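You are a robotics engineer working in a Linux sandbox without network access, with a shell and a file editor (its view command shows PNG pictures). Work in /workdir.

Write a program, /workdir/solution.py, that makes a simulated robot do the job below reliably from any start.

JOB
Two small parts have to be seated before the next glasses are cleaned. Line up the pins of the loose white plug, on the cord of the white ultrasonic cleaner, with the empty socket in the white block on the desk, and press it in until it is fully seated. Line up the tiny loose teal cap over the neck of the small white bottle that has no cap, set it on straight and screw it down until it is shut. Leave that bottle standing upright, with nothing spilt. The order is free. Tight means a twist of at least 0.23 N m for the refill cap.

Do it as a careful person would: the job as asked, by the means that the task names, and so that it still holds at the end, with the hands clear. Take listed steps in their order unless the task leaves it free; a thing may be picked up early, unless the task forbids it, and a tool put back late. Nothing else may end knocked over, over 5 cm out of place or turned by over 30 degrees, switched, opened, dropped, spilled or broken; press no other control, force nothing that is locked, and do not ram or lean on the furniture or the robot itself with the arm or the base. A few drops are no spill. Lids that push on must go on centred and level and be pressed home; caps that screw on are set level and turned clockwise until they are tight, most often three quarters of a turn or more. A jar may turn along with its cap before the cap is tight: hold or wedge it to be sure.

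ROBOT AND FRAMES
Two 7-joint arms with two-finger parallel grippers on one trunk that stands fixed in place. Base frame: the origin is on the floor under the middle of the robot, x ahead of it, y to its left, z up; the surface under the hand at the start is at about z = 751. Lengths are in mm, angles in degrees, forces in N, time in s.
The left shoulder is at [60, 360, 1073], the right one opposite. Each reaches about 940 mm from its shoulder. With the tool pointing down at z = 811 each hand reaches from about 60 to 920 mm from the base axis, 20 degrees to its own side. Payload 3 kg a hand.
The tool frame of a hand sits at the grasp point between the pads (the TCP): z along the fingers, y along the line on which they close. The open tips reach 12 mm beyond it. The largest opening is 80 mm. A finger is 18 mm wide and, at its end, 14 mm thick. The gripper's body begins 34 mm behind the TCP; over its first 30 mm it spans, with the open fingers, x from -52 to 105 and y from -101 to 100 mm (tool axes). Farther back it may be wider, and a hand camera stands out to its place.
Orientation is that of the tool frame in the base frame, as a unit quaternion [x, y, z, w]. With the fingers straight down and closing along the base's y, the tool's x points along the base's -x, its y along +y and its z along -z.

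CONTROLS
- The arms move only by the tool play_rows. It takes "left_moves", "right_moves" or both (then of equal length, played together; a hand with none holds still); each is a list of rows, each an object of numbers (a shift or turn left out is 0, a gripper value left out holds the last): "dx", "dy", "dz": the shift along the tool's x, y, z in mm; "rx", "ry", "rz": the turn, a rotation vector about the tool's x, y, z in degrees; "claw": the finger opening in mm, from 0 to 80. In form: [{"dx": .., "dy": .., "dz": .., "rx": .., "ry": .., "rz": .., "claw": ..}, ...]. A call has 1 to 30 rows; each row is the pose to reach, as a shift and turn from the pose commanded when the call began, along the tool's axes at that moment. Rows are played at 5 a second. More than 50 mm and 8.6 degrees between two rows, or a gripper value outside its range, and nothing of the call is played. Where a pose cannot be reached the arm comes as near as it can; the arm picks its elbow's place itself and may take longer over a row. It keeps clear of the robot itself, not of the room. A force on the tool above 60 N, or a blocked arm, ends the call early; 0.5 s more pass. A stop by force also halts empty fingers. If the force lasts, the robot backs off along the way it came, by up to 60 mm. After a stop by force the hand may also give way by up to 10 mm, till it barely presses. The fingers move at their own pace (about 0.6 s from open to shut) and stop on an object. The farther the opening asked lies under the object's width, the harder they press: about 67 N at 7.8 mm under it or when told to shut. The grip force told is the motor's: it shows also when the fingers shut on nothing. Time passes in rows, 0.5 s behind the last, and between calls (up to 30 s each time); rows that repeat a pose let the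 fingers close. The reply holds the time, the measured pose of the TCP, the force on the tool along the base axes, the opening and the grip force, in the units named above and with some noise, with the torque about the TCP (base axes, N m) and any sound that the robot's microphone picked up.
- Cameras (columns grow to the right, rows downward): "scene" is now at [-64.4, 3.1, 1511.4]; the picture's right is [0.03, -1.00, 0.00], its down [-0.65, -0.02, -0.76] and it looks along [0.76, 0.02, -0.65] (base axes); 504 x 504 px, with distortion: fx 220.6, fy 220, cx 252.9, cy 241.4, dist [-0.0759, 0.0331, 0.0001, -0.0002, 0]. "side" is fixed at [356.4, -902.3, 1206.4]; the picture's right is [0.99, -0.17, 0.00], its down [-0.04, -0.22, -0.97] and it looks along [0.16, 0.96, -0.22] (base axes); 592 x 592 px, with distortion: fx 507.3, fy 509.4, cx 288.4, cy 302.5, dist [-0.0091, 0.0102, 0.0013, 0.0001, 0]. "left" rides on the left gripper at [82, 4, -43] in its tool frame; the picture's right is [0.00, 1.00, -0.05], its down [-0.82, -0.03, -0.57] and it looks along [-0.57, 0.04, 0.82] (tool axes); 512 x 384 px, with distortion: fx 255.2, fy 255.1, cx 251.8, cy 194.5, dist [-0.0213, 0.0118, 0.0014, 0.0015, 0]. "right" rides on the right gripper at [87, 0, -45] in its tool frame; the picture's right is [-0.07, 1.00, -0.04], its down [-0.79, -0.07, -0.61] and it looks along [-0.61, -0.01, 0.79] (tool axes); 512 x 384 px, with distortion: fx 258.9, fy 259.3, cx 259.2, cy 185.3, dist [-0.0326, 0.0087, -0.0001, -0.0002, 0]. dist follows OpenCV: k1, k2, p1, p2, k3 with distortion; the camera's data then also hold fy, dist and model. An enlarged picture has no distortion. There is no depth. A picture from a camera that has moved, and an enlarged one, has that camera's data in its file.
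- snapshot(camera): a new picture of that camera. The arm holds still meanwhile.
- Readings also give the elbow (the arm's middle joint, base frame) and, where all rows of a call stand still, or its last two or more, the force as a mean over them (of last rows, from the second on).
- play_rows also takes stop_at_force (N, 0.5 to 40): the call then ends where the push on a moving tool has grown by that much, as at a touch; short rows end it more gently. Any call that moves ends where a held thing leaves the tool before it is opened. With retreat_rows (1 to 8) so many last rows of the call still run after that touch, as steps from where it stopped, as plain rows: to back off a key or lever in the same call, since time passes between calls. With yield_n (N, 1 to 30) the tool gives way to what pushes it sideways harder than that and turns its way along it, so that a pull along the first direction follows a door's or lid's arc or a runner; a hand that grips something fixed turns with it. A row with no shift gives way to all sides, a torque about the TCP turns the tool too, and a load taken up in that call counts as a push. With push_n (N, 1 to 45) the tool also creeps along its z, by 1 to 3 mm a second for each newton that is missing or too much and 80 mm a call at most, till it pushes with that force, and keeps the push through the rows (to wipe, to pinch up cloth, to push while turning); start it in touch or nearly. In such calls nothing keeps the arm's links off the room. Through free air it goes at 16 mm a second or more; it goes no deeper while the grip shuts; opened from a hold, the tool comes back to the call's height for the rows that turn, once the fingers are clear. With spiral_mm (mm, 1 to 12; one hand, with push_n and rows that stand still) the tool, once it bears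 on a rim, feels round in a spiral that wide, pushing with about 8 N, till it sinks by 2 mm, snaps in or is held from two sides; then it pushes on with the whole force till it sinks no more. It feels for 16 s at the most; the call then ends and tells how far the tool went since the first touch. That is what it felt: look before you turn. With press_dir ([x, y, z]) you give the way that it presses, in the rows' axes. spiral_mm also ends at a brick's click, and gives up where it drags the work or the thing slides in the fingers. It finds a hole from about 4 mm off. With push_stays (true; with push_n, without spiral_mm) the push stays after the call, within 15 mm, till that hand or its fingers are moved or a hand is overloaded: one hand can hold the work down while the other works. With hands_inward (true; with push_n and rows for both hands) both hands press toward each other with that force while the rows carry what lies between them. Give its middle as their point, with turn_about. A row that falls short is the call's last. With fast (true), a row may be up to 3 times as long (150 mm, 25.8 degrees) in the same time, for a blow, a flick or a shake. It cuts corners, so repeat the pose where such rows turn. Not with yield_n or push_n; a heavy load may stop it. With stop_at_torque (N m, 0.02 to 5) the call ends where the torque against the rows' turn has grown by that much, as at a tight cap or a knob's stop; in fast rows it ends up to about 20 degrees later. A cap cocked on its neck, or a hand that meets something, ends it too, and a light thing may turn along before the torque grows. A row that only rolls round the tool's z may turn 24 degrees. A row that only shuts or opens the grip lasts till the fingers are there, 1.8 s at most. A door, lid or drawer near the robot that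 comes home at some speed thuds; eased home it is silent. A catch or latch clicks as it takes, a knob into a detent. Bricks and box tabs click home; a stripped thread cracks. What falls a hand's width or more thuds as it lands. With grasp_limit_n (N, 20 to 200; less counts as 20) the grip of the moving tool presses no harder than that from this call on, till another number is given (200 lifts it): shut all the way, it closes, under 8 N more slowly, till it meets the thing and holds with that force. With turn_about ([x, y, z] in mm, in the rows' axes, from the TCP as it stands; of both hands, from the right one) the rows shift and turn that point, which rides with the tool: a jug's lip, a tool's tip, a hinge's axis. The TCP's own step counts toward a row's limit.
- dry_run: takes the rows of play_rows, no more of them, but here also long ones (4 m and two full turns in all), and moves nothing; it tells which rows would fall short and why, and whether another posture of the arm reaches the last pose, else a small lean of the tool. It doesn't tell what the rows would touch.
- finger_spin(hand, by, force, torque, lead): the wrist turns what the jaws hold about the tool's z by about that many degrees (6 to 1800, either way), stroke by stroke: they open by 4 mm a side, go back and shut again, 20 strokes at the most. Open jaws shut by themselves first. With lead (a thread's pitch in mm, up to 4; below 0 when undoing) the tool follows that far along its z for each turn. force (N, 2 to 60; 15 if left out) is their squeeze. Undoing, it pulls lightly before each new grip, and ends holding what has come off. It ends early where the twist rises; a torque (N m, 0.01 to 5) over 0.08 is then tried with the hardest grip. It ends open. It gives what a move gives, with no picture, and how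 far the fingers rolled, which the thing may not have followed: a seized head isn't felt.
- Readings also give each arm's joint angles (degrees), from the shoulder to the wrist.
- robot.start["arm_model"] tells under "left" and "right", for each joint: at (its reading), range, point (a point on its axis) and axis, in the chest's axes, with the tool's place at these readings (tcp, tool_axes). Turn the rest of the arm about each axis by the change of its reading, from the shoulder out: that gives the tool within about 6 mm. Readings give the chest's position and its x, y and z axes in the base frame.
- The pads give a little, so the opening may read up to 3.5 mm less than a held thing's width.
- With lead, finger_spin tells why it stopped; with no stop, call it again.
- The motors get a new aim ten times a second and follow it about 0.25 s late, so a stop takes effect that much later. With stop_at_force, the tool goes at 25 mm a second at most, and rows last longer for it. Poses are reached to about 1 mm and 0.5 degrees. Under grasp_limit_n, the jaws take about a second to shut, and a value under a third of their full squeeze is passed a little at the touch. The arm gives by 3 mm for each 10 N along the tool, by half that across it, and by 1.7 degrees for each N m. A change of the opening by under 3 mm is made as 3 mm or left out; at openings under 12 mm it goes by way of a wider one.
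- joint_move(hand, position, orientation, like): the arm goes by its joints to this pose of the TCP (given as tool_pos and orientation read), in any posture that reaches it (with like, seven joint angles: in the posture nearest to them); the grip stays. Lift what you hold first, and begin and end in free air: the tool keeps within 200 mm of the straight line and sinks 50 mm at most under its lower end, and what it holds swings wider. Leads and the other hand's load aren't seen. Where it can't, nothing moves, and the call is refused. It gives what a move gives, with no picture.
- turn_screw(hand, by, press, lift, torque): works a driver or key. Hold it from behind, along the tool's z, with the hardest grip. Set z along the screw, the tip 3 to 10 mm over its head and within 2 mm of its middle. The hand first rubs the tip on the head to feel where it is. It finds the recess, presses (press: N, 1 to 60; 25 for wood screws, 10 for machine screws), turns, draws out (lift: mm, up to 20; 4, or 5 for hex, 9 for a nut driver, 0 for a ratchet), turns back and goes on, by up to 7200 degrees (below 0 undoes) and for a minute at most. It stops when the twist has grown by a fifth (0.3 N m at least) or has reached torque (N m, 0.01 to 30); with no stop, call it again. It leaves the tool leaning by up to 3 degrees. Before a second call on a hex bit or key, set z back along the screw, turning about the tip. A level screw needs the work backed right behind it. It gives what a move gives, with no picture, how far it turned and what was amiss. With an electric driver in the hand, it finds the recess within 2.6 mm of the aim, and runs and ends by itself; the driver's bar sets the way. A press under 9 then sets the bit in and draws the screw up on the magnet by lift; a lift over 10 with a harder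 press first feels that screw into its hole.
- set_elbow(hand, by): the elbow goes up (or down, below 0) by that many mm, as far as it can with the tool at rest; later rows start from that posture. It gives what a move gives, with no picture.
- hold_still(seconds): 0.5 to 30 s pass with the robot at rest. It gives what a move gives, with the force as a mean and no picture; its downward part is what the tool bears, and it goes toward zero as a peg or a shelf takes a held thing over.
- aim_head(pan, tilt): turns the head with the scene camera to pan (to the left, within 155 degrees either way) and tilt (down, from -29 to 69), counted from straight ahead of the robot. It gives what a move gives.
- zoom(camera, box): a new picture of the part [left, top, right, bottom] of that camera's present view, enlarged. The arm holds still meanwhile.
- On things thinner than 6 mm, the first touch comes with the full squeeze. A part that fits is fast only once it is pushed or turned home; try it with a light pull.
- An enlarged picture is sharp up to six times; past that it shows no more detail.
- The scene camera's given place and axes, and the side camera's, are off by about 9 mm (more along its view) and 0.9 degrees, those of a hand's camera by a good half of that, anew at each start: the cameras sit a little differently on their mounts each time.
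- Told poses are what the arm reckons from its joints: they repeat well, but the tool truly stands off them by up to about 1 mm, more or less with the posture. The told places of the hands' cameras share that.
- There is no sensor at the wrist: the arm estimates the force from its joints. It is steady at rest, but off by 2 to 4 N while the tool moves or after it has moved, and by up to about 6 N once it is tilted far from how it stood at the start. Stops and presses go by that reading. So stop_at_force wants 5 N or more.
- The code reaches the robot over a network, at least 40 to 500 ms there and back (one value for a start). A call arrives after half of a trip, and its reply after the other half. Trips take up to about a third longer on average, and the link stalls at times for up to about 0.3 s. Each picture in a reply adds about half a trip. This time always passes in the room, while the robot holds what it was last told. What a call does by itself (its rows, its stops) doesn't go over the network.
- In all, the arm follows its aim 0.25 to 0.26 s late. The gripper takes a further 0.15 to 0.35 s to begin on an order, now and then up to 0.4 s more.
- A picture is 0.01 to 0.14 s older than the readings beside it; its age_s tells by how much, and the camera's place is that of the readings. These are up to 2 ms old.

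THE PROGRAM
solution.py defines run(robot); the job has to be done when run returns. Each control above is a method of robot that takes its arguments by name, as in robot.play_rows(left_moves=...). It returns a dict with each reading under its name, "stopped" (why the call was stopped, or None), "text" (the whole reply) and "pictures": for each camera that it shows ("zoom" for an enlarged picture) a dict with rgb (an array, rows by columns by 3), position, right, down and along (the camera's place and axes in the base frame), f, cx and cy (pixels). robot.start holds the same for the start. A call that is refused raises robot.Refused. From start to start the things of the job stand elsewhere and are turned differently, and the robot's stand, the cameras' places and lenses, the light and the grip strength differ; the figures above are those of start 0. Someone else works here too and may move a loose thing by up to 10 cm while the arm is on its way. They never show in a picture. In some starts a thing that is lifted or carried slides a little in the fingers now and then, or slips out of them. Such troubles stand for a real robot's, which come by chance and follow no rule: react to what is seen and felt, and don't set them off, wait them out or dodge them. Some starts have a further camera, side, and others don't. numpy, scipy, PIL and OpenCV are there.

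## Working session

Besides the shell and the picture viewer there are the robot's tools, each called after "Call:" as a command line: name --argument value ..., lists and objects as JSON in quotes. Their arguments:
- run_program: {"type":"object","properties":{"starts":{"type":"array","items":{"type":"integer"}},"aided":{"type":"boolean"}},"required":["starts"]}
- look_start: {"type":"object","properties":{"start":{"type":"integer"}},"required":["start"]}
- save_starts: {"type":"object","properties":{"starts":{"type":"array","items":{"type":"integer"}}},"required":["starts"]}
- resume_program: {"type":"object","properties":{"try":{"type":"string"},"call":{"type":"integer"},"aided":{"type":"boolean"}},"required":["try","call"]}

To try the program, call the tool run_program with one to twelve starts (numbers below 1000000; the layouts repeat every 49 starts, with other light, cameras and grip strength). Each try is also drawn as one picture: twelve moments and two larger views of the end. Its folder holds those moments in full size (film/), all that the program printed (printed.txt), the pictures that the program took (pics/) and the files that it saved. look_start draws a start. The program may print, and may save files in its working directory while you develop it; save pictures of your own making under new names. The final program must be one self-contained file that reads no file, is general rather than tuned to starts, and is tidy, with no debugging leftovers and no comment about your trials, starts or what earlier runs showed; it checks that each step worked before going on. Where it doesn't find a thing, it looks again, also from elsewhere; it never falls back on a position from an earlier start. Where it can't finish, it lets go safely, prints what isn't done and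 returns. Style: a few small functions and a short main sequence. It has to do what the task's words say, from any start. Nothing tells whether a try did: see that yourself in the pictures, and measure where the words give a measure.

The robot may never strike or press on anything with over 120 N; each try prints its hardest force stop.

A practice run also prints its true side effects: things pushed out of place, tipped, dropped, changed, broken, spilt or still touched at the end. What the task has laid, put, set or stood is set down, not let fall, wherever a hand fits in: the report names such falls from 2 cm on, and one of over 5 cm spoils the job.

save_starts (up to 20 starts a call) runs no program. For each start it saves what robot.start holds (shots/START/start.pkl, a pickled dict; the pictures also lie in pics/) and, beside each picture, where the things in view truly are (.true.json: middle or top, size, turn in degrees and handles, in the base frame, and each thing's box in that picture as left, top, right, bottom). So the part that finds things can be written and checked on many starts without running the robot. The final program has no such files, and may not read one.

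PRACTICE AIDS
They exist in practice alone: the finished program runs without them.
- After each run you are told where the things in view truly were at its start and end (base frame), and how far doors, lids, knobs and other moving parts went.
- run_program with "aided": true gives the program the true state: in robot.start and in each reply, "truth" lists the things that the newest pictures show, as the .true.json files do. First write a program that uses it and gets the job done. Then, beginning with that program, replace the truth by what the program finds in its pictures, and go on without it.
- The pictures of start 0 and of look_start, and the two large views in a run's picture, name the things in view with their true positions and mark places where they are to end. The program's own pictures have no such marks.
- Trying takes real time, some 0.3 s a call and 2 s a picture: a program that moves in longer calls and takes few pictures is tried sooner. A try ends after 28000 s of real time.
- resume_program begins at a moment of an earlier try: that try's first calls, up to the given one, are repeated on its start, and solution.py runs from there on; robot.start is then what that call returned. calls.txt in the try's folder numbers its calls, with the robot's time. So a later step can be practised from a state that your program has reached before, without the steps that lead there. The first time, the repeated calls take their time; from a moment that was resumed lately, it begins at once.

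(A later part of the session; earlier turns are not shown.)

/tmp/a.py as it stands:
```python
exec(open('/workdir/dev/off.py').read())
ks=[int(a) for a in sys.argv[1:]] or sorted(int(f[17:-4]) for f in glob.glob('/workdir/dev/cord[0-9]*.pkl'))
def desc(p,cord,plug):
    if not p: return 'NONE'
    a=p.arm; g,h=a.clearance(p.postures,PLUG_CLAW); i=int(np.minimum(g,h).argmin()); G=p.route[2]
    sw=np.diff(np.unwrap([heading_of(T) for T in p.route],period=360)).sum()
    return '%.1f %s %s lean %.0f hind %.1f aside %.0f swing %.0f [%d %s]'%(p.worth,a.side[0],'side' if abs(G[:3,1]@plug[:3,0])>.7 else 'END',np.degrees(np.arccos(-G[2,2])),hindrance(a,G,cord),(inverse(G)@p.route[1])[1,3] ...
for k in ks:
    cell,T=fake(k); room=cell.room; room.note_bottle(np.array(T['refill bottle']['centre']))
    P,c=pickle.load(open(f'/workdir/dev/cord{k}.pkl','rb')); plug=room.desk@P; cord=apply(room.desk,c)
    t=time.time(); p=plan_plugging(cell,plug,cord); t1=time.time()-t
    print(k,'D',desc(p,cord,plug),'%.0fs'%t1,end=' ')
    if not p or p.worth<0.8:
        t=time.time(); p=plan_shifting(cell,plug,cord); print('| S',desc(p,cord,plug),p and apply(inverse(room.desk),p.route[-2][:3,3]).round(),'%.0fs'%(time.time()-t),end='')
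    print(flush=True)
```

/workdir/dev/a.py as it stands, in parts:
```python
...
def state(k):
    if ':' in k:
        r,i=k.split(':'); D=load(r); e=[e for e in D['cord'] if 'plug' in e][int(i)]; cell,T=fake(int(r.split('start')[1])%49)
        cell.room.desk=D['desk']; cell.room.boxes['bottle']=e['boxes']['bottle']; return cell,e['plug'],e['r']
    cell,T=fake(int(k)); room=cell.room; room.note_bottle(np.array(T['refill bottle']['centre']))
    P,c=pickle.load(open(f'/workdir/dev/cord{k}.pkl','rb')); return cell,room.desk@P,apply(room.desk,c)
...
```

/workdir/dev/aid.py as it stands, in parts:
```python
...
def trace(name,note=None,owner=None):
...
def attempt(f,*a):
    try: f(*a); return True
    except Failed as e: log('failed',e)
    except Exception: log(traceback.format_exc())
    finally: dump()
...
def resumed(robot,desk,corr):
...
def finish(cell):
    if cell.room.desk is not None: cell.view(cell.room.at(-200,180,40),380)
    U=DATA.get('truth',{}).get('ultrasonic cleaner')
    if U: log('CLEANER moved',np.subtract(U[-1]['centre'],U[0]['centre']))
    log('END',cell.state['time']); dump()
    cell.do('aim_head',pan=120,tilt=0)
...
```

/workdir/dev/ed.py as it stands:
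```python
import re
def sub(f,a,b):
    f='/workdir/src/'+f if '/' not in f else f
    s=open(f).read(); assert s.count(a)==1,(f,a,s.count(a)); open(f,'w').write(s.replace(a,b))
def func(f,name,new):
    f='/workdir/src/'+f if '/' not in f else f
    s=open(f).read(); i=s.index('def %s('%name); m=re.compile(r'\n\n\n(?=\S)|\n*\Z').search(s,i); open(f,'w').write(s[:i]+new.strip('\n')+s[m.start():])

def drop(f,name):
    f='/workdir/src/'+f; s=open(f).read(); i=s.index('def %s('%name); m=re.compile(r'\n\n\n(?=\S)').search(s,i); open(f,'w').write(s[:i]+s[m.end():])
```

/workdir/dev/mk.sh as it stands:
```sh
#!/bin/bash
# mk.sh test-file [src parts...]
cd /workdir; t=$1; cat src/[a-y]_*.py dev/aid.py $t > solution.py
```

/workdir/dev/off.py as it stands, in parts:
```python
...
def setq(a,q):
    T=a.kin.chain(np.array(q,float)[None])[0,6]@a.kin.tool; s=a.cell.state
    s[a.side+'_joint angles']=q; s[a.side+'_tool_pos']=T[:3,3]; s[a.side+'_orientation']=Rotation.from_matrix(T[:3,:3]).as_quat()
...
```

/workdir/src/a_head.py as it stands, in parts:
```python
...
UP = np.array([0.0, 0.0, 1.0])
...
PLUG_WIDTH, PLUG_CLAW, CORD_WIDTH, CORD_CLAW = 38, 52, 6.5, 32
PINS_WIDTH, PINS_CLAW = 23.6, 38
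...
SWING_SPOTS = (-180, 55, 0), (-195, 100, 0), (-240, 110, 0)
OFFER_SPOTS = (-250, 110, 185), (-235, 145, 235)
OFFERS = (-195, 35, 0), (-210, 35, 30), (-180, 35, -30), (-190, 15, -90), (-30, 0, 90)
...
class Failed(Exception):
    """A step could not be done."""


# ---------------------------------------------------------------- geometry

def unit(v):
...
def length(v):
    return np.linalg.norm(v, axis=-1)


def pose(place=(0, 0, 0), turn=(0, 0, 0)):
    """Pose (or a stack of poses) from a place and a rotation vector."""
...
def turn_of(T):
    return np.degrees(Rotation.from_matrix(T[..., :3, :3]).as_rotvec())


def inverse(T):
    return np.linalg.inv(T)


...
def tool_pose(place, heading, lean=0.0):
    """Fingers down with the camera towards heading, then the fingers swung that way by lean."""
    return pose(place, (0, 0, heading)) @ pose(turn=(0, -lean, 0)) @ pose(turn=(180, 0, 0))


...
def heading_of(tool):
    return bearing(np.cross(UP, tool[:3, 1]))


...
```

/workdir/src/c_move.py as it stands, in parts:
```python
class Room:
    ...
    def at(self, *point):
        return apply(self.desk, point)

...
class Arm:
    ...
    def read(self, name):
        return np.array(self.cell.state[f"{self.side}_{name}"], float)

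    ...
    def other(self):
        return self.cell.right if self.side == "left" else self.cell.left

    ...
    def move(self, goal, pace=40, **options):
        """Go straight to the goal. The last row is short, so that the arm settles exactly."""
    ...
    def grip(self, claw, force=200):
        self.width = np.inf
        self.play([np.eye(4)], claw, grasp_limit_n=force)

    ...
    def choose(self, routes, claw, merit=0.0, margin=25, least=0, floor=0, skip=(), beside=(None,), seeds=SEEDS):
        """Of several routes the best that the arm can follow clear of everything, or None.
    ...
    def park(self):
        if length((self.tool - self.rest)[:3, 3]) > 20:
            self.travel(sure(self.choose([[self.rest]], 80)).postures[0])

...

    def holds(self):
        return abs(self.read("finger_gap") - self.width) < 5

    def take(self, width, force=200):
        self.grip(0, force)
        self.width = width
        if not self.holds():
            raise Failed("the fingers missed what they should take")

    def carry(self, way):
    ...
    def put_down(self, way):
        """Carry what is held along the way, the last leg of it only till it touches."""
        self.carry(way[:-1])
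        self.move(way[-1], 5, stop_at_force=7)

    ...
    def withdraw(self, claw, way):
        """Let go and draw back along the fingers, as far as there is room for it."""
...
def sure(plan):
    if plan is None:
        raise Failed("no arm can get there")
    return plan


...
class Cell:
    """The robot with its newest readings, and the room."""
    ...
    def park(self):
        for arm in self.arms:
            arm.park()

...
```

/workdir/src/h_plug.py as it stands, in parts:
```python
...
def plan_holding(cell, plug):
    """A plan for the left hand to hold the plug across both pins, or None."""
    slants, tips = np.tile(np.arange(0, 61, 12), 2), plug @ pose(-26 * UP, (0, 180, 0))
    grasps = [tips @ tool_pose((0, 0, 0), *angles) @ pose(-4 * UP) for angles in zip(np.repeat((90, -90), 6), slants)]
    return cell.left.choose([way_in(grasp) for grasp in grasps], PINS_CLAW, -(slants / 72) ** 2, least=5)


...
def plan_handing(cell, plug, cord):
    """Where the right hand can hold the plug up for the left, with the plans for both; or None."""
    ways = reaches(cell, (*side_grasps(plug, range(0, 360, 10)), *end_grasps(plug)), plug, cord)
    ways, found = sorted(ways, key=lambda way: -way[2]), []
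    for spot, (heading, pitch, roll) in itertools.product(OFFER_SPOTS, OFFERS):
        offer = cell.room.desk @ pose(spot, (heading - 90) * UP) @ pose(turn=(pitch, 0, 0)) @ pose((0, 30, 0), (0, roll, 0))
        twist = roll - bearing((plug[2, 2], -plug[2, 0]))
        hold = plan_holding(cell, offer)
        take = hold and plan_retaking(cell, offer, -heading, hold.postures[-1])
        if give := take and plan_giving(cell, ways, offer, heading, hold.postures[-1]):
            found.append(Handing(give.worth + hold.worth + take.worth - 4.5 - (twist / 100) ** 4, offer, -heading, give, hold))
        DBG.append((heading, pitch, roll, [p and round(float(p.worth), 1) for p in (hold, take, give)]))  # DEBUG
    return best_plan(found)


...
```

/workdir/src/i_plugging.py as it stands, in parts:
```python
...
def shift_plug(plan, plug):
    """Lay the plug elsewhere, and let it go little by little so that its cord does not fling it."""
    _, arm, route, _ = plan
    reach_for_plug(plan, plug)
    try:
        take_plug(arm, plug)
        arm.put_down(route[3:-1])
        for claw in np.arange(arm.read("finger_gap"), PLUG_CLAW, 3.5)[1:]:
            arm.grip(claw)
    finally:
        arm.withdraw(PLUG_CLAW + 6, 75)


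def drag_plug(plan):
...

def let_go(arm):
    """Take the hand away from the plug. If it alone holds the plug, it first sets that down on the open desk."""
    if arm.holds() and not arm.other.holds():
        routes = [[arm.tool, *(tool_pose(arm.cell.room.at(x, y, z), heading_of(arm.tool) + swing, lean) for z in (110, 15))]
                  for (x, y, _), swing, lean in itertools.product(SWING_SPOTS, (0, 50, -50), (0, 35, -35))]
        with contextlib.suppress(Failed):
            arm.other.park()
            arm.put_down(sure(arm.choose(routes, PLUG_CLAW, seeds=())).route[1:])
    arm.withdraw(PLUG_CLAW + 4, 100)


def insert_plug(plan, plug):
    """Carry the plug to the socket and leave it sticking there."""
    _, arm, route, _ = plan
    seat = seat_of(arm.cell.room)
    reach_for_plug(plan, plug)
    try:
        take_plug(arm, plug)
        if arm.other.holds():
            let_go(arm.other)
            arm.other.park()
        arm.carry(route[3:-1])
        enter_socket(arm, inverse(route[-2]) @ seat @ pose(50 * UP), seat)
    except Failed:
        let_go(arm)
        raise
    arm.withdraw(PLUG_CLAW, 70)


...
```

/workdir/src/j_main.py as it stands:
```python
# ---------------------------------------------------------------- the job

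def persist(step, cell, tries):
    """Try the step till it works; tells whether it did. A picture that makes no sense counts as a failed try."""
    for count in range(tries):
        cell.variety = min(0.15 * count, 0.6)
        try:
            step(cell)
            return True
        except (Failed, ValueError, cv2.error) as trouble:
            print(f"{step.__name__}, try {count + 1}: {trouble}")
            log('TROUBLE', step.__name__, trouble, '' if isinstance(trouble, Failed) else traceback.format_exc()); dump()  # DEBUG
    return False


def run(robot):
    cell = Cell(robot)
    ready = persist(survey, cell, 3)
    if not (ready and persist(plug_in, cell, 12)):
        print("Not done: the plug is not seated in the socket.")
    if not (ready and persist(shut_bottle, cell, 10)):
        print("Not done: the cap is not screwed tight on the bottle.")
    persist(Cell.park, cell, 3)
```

View /tmp/m.png

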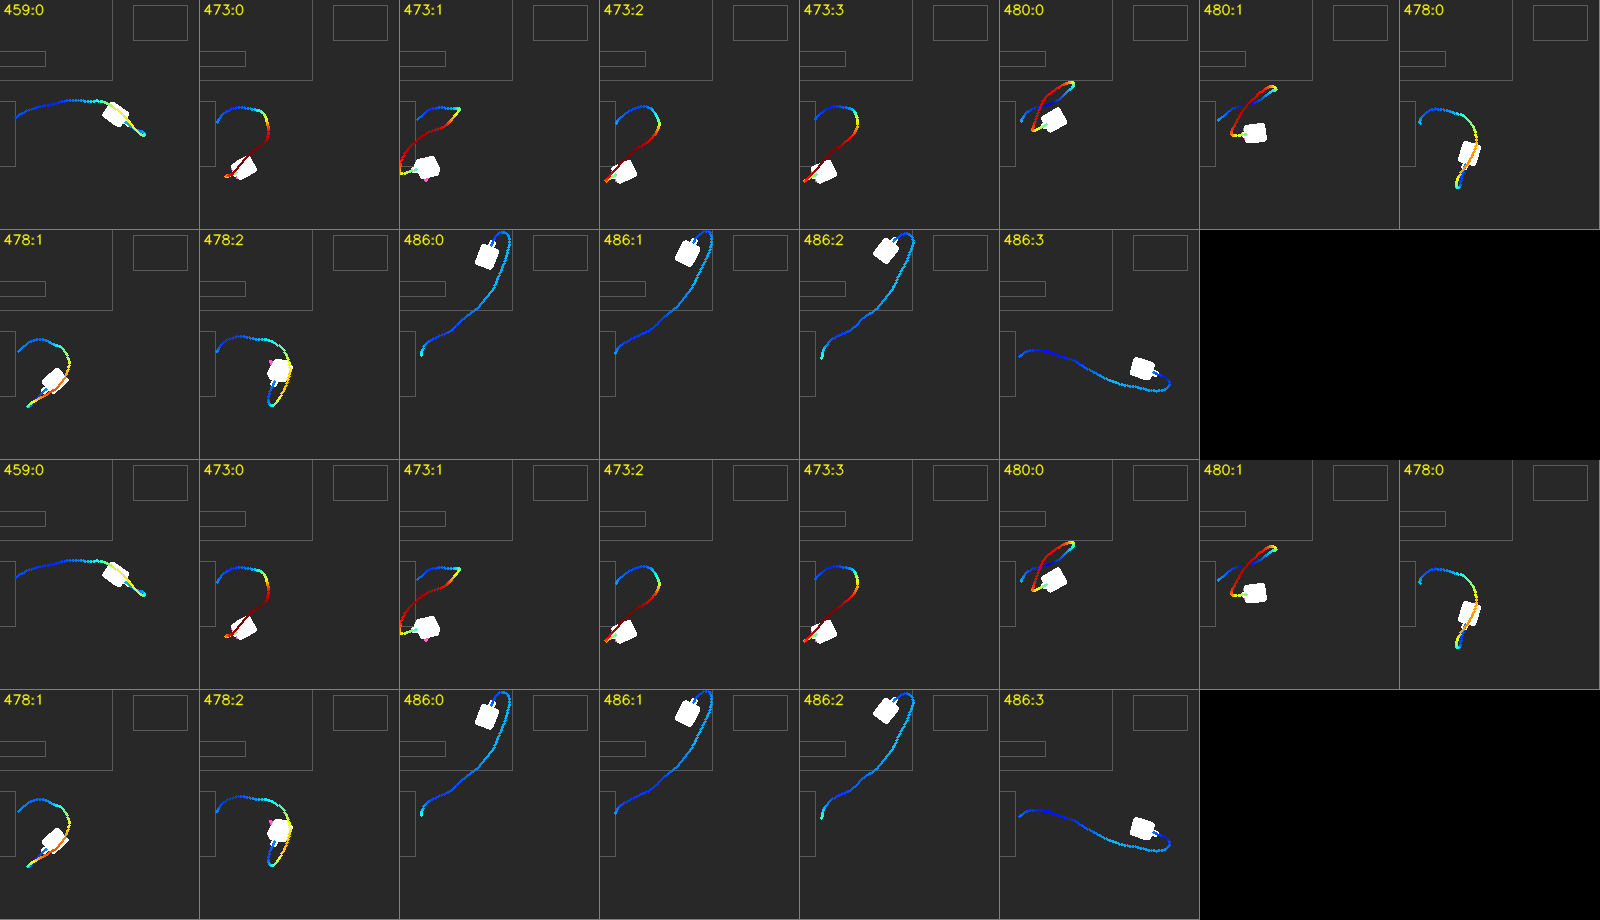

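```bash
cd /workdir && cat > /tmp/e.py <<'E'
exec(open('/workdir/dev/ed.py').read())
sub('c_move.py','''    def holds(self):
        return abs(self.read("finger_gap") - self.width) < 5

    def take(self, width, force=200):
        self.grip(0, force)
        self.width = width
        if not self.holds():
            raise Failed("the fingers missed what they should take")
''','''    def holds(self, slack=5):
        return max(2, self.width - slack) < self.read("finger_gap") < self.width + slack

    def take(self, width, force=200):
        self.grip(0, force)
        if abs(self.read("finger_gap") - width) > 5:
            raise Failed("the fingers missed what they should take")
        self.width = width
''')
sub('i_plugging.py','if arm.holds() and not arm.other.holds():','if arm.holds(slack=40) and not arm.other.holds():')
sub('i_plugging.py','''    finally:
        if left.holds():
            let_go(left)
''','''    except TROUBLES:
        let_go(left)
        raise
''')
sub('i_plugging.py','''    except Failed:
        let_go(left)''','''    except TROUBLES:
        let_go(left)''')
sub('i_plugging.py','''    except Failed:
        let_go(arm)''','''    except TROUBLES:
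        let_go(arm)''')
sub('j_main.py','except (Failed, ValueError, cv2.error) as','except TROUBLES as')
sub('j_main.py',' A picture that makes no sense counts as a failed try.','')
sub('a_head.py','''    """A step could not be done."""
''','''    """A step could not be done."""


TROUBLES = Failed, ValueError, cv2.error  # a picture that makes no sense counts as a failed step
''')
sub('h_plug.py','(twist / 100) ** 4','(twist / 75) ** 4')
E
python /tmp/e.py; cat dev/mkr.sh dev/t15.py | head -40; head -3 runs/086_start485/calls.txt; grep -n "" runs/086_start485/calls.txt | sed -n 283,288p | cut -c1-150
```

```text
#!/bin/bash
# mkr.sh test-file run-folder [index of the plug state]
cd /workdir; dev/mk.sh $1
python - $2 ${3:-0} >> solution.py <<'PY'
import sys,pickle
D=pickle.load(open(f'/workdir/runs/{sys.argv[1]}/data.pkl','rb'))
print('DESK=',D['desk'].tolist()); print('CORR=',{k:v.tolist() for k,v in D['corr'].items()})
if 'cord' in D:
    e=D['cord'][int(sys.argv[2])]; print('BOTTLE0=',[[float(x) for x in p] for p in e['boxes']['bottle']])
    if 'plug' in e: print('PLUG0=np.array(',e['plug'].tolist(),')'); print('CORD0=np.array(',e['r'].round(1).tolist(),')')
PY
def run(robot):
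    cell=resumed(robot,DESK,CORR); cell.room.boxes['bottle']=BOTTLE0
    def go():
        cell.park(); h=plan_handing(cell,PLUG0,CORD0); hand_over(h,PLUG0)
        press_plug(cell); cell.park()
    attempt(go); finish(cell)
1 2.4 s play_rows
2 5.6 s play_rows
3 7.0 s aim_head
283:283 537.6 s play_rows
284:284 540.1 s play_rows
285:285 540.5 s zoom
286:286 541.0 s zoom
287:287 543.5 s joint_move
288:288 545.2 s joint_move
```

```bash
cd /workdir && cat > dev/t16.py <<'E'
def run(robot):
    cell=resumed(robot,DESK,CORR); cell.room.boxes['bottle']=BOTTLE0; cell.left.width=PINS_WIDTH
    trace('choose',None,Arm)
    def go():
        let_go(cell.left); cell.park()
    attempt(go); finish(cell)
E
cat > /tmp/ld.py <<'E'
import sys
__name__='x'
exec(open('/workdir/dev/a.py').read())
for k in (9,17,37,0,44):
  cell,plug,cord=state(str(k)); arm=cell.left; q0=arm.read('joint angles'); o=''
  for spot, (heading, pitch, roll) in itertools.product(OFFER_SPOTS, OFFERS):
    setq(arm,q0)
    offer = cell.room.desk @ pose(spot, (heading - 90) * UP) @ pose(turn=(pitch, 0, 0)) @ pose((0, 30, 0), (0, roll, 0))
    h=plan_holding(cell,offer)
    if not h: o+=' | --'; continue
    setq(arm,h.postures[-1])
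    opts=list(itertools.product(SWING_SPOTS, (0, 50, -50,100,-100), (0, 35, -35)))
    routes = [[arm.tool, *(tool_pose(arm.cell.room.at(x, y, z), heading_of(arm.tool) + swing, lean) for z in (110, 15))] for (x, y, _), swing, lean in opts]
    p=arm.choose(routes, 24, seeds=())
    o+=' | '+('NONE' if not p else '%.1f %s'%(p.worth,[(x[0][0],)+x[1:] for x,r in zip(opts,routes) if np.allclose(r,p.route)][0]))
  print(k,o)
E
python /tmp/ld.py; dev/mkr.sh dev/t16.py 086_start485 0
```

```text
9  | NONE | NONE | NONE | 2.1 (-240, 0, 0) | 2.2 (-240, 0, 35) | NONE | NONE | NONE | 2.7 (-240, -50, 0) | 2.2 (-240, 0, 35)
17  | NONE | NONE | -- | 2.1 (-240, 0, 0) | 2.2 (-195, 0, 35) | NONE | NONE | NONE | 2.7 (-240, -50, 0) | 2.2 (-240, 0, 35)
37  | NONE | NONE | NONE | 2.0 (-180, -50, 0) | 2.2 (-240, 0, 35) | NONE | 2.2 (-240, -100, 35) | NONE | 2.7 (-180, -50, 0) | 2.2 (-195, 0, 35)
0  | NONE | 1.9 (-240, 100, 0) | 2.1 (-180, 50, 0) | NONE | 2.2 (-240, 0, 35) | NONE | 1.9 (-240, 100, 0) | NONE | 2.7 (-195, -100, 0) | 2.2 (-240, 0, 35)
44  | NONE | NONE | -- | -- | 2.2 (-240, 0, 35) | 1.7 (-240, 100, 0) | NONE | -- | 2.7 (-180, -50, 0) | 2.2 (-240, 0, 35)
```

Call:
resume_program --try "086_start485" --call 286 --aided true

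```text
start 485: the program ran to its end; ended at 572 s after 17 calls; force stops 0; side effects: none; picture: runs/087_start485/film.png
truly, at the start (base frame, mm): ultrasonic cleaner plug middle [767.0, 27.0, 777.0], turned -173.0 degrees; socket middle [785.0, -112.0, 835.0], turned -92.0 degrees; refill bottle middle [436.0, 122.0, 807.0], turned -174.0 degrees; cleaner lid middle [613.0, 289.0, 848.0], turned to -0.0 degrees (shut 0.0, open 98.0); keyboard middle [808.0, 238.0, 1044.0], turned -92.0 degrees; cleaner start button middle [549.0, 232.0, 839.0], slid to -0.0 (shut 0.0, open 2.0); ultrasonic cleaner middle [602.0, 290.0, 797.0], turned -92.0 degrees; refill cap middle [569.0, 594.0, 856.0], turned -37.0 degrees; ultrasonic cleaner cord middle [673.0, 84.0, 814.0]; empty refill bottle middle [569.0, 594.0, 808.0], turned -37.0 degrees; refill cap middle [398.0, 18.0, 762.0], turned -70.0 degrees; lens brush middle [692.0, 528.0, 762.0], turned -55.0 degrees; reading glasses middle [747.0, 186.0, 777.0], turned -84.0 degrees; computer mouse middle [970.0, 67.0, 1051.0], turned -148.0 degrees
truly, at the end (base frame, mm): ultrasonic cleaner plug middle [622.0, -89.0, 773.0], turned -25.0 degrees; socket middle [785.0, -112.0, 835.0], turned -92.0 degrees; refill bottle middle [436.0, 122.0, 807.0], turned -174.0 degrees; refill cap middle [569.0, 594.0, 856.0], turned -37.0 degrees; measuring jug middle [410.0, 682.0, 827.0], turned -92.0 degrees; empty refill bottle middle [569.0, 594.0, 808.0], turned -37.0 degrees
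truly, parts that move: cleaner lid turns from 0 (shut) to 98 (open) degrees: -0 at the start, -0 to -0 on the way, -0 at the end; cleaner start button slides from 0 (shut) to 2 (open) mm: -0 at the start, -0 to -0 on the way, -0 at the end; reading glasses left temple turns from 84 (shut) to 0 (open) degrees: 0 at the start, 0 to 0 on the way, 0 at the end; reading glasses right temple turns from 88 (shut) to 0 (open) degrees: 0 at the start, 0 to 0 on the way, 0 at the end; desk lamp switch slides from 0 (shut) to 2 (open) mm: -0 at the start, -0 to -0 on the way, -0 at the end; top pedestal drawer slides from 0 (shut) to 455 (open) mm: 0 at the start, 0 to 0 on the way, 0 at the end; middle pedestal drawer slides from 0 (shut) to 455 (open) mm: 0 at the start, 0 to 0 on the way, 0 at the end
```

```bash
cd /workdir && cut -c1-200 runs/087*/long.txt | tail -22 | grep -v zoom; python - <<'E'
s=open('/tmp/ld.py').read()
s=s.replace("(0, 50, -50,100,-100), (0, 35, -35))","range(-135, 181, 45), range(-80,81,40))").replace("for z in (110, 15))","for z in (130, max(15,abs(lean)-25)))")
open('/tmp/ld.py','w').write(s)
E
python /tmp/ld.py
```

```text
#0 choose Plan(2.76 right [-11. -36.  -7. 134.  -4.  82. -15.] [ 400. -480. 1200.] z[ 0.  0. -1.] h180)  
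   #1 joint r 545.7 [485.4, -125.5, 1043.6] F [1.3, -0.1, 0.2] Tz 0.32 0.37 gap 56.2 0.0 [-24.  -6.  34. 138.  72.  74. -30.]  
   #2 joint r 547.6 [453.5, -234.3, 1106.3] F [2.0, 0.3, 1.4] Tz 0.23 0.21 gap 56.2 0.1 [-22. -22.  23. 136.  40.  81. -23.]  
   #3 joint r 550.0 [430.3, -350.2, 1174.0] F [0.2, -0.3, 0.7] Tz 0.36 0.08 gap 56.2 0.1 [-17. -31.   9. 132.  18.  86. -17.]  
   #4 joint r 551.6 [399.8, -480.1, 1200.4] F [0.6, 1.1, 0.5] Tz 0.36 0.11 gap 56.2 0.1 [-10. -36.  -7. 134.  -4.  82. -15.]  
#4 choose Plan(2.70 left [ -1.  21.  10. 127.  86.  92. -43.] [594.6 -50.4 770.2] z[-0.  0. -1.] h-142)  
   #5 play_ l 555.7 [594.1, -49.6, 864.9] F [2.1, -1.4, 0.2] Tz 0.02 0.21 gap 4.0 21.0 [ 49.  37. -13.  98.  11.  46.  68.]  
   #6 play_ l 557.6 [594.4, -49.9, 865.6] F [2.0, -1.6, -0.1] Tz 0.06 0.21 gap 55.8 0.1 [ 49.  37. -13.  98.  11.  47.  68.]  
#6 choose Plan(4.87 left [ 49.  37. -13.  98.  11.  47.  69.] [594.5 -50.3 965.6] z[-0.  0. -1.] h-143)  
   #7 play_ l 560.1 [594.6, -49.7, 965.2] F [0.4, -0.5, 1.3] Tz 0.09 0.18 gap 55.8 0.1 [ 50.  28. -14.  96.   8.  57.  70.]  
#7 choose Plan(2.75 left [ -5. -37. -10. 134.  -6.  83. -13.] [ 400.  480. 1200.] z[ 0.  0. -1.] h180)  
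   #8 joint l 562.3 [507.4, 10.3, 1007.1] F [2.3, -0.8, 0.2] Tz 0.01 0.19 gap 55.8 0.1 [ 51.  10. -14. 114.   2.  62.  62.]  
   #9 joint l 564.0 [475.4, 112.6, 1066.1] F [0.3, -1.1, 0.4] Tz 0.0 0.15 gap 55.8 0.1 [ 35.  -6.  -4. 125.   0.  69.  39.]  
   #10 joint l 565.8 [439.9, 233.2, 1114.1] F [2.2, -1.7, 2.1] Tz -0.04 0.15 gap 55.8 0.0 [ 18. -20.   2. 131.  -2.  81.  16.]  
   #11 joint l 567.3 [408.1, 347.7, 1153.1] F [2.0, -0.8, 2.4] Tz -0.1 0.22 gap 55.8 0.1 [  4. -29.   2. 133.  -6.  89.  -1.]  
   #12 joint l 568.7 [399.9, 480.4, 1199.9] F [1.8, -0.2, 0.2] Tz -0.03 0.12 gap 55.8 0.1 [ -6. -37. -10. 134.  -6.  82. -13.]  
CLEANER moved [0. 0. 0.]
END 568.7
   #14 aim_head 
9  | 2.5 (-240, 180, 0) | 2.5 (-240, 180, 0) | NONE | 2.1 (-240, 0, 0) | 1.8 (-240, 0, 40) | 2.4 (-240, 180, 0) | 2.5 (-240, 180, 0) | NONE | 2.7 (-240, -45, 0) | 1.8 (-240, 0, 40)
17  | 2.3 (-240, 180, 0) | 2.5 (-240, 180, 0) | -- | 2.1 (-195, -45, 0) | 2.0 (-240, -45, 0) | 2.2 (-195, 180, 0) | 2.5 (-240, 180, 0) | NONE | 2.7 (-240, -45, 0) | 1.8 (-240, 0, 40)
37  | 2.5 (-180, 180, 0) | 2.6 (-180, 180, 0) | 1.9 (-240, 135, 0) | 2.0 (-180, -90, 0) | 1.8 (-240, -45, 0) | 2.1 (-240, 135, 0) | 2.6 (-180, 180, 0) | 1.9 (-240, 135, 0) | 2.7 (-180, -90, 0) | 1.7 (-240, 0, 40)
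0  | 2.5 (-195, 180, 0) | 2.6 (-195, 135, 0) | 2.1 (-180, 45, 0) | 1.7 (-240, 180, 40) | 1.8 (-240, -45, 0) | 2.4 (-240, 135, 0) | 2.6 (-195, 135, 0) | 2.2 (-240, 135, 0) | 2.7 (-195, -45, 0) | 1.8 (-240, 0, 40)
44  | 0.4 (-180, 135, 0) | 2.4 (-180, 180, 0) | -- | -- | 1.8 (-195, 0, 40) | 2.2 (-180, 180, 0) | 2.6 (-180, 180, 0) | -- | 2.7 (-180, -90, 0) | 1.8 (-195, 0, 40)
```

```bash
cd /workdir && cat > /tmp/e.py <<'E'
exec(open('/workdir/dev/ed.py').read())
func('i_plugging.py','let_go','''
def let_go(arm):
    """Take the hand away from the plug. If it alone holds the plug, it first sets that down on the open desk."""
    if arm.holds(slack=40) and not arm.other.holds():
        routes = [[arm.tool, *(tool_pose(arm.cell.room.at(x, y, z), heading, lean) for z in (120, 15))]
                  for (x, y, _), heading, lean in itertools.product(SWING_SPOTS, range(0, 360, 30), (0, 30, -30))]
        merits = [-length(turn_of(inverse(now) @ above)) / 60 for now, above, _ in routes]
        with contextlib.suppress(Failed):
            arm.other.park()
            _, above, down = sure(arm.choose(routes, PLUG_CLAW, merits, seeds=())).route
            arm.move(above, 15)
            arm.put_down([down])
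    arm.withdraw(PLUG_CLAW + 4, 100)
''')
E
python /tmp/e.py; cat > dev/t3.py <<'E'
def run(robot):
    cell=Cell(robot)
    attempt(lambda: persist(survey,cell,2) and persist(plug_in,cell,7))
    attempt(cell.park); finish(cell)
E
dev/mk.sh dev/t3.py
```

```text
(no output)
```

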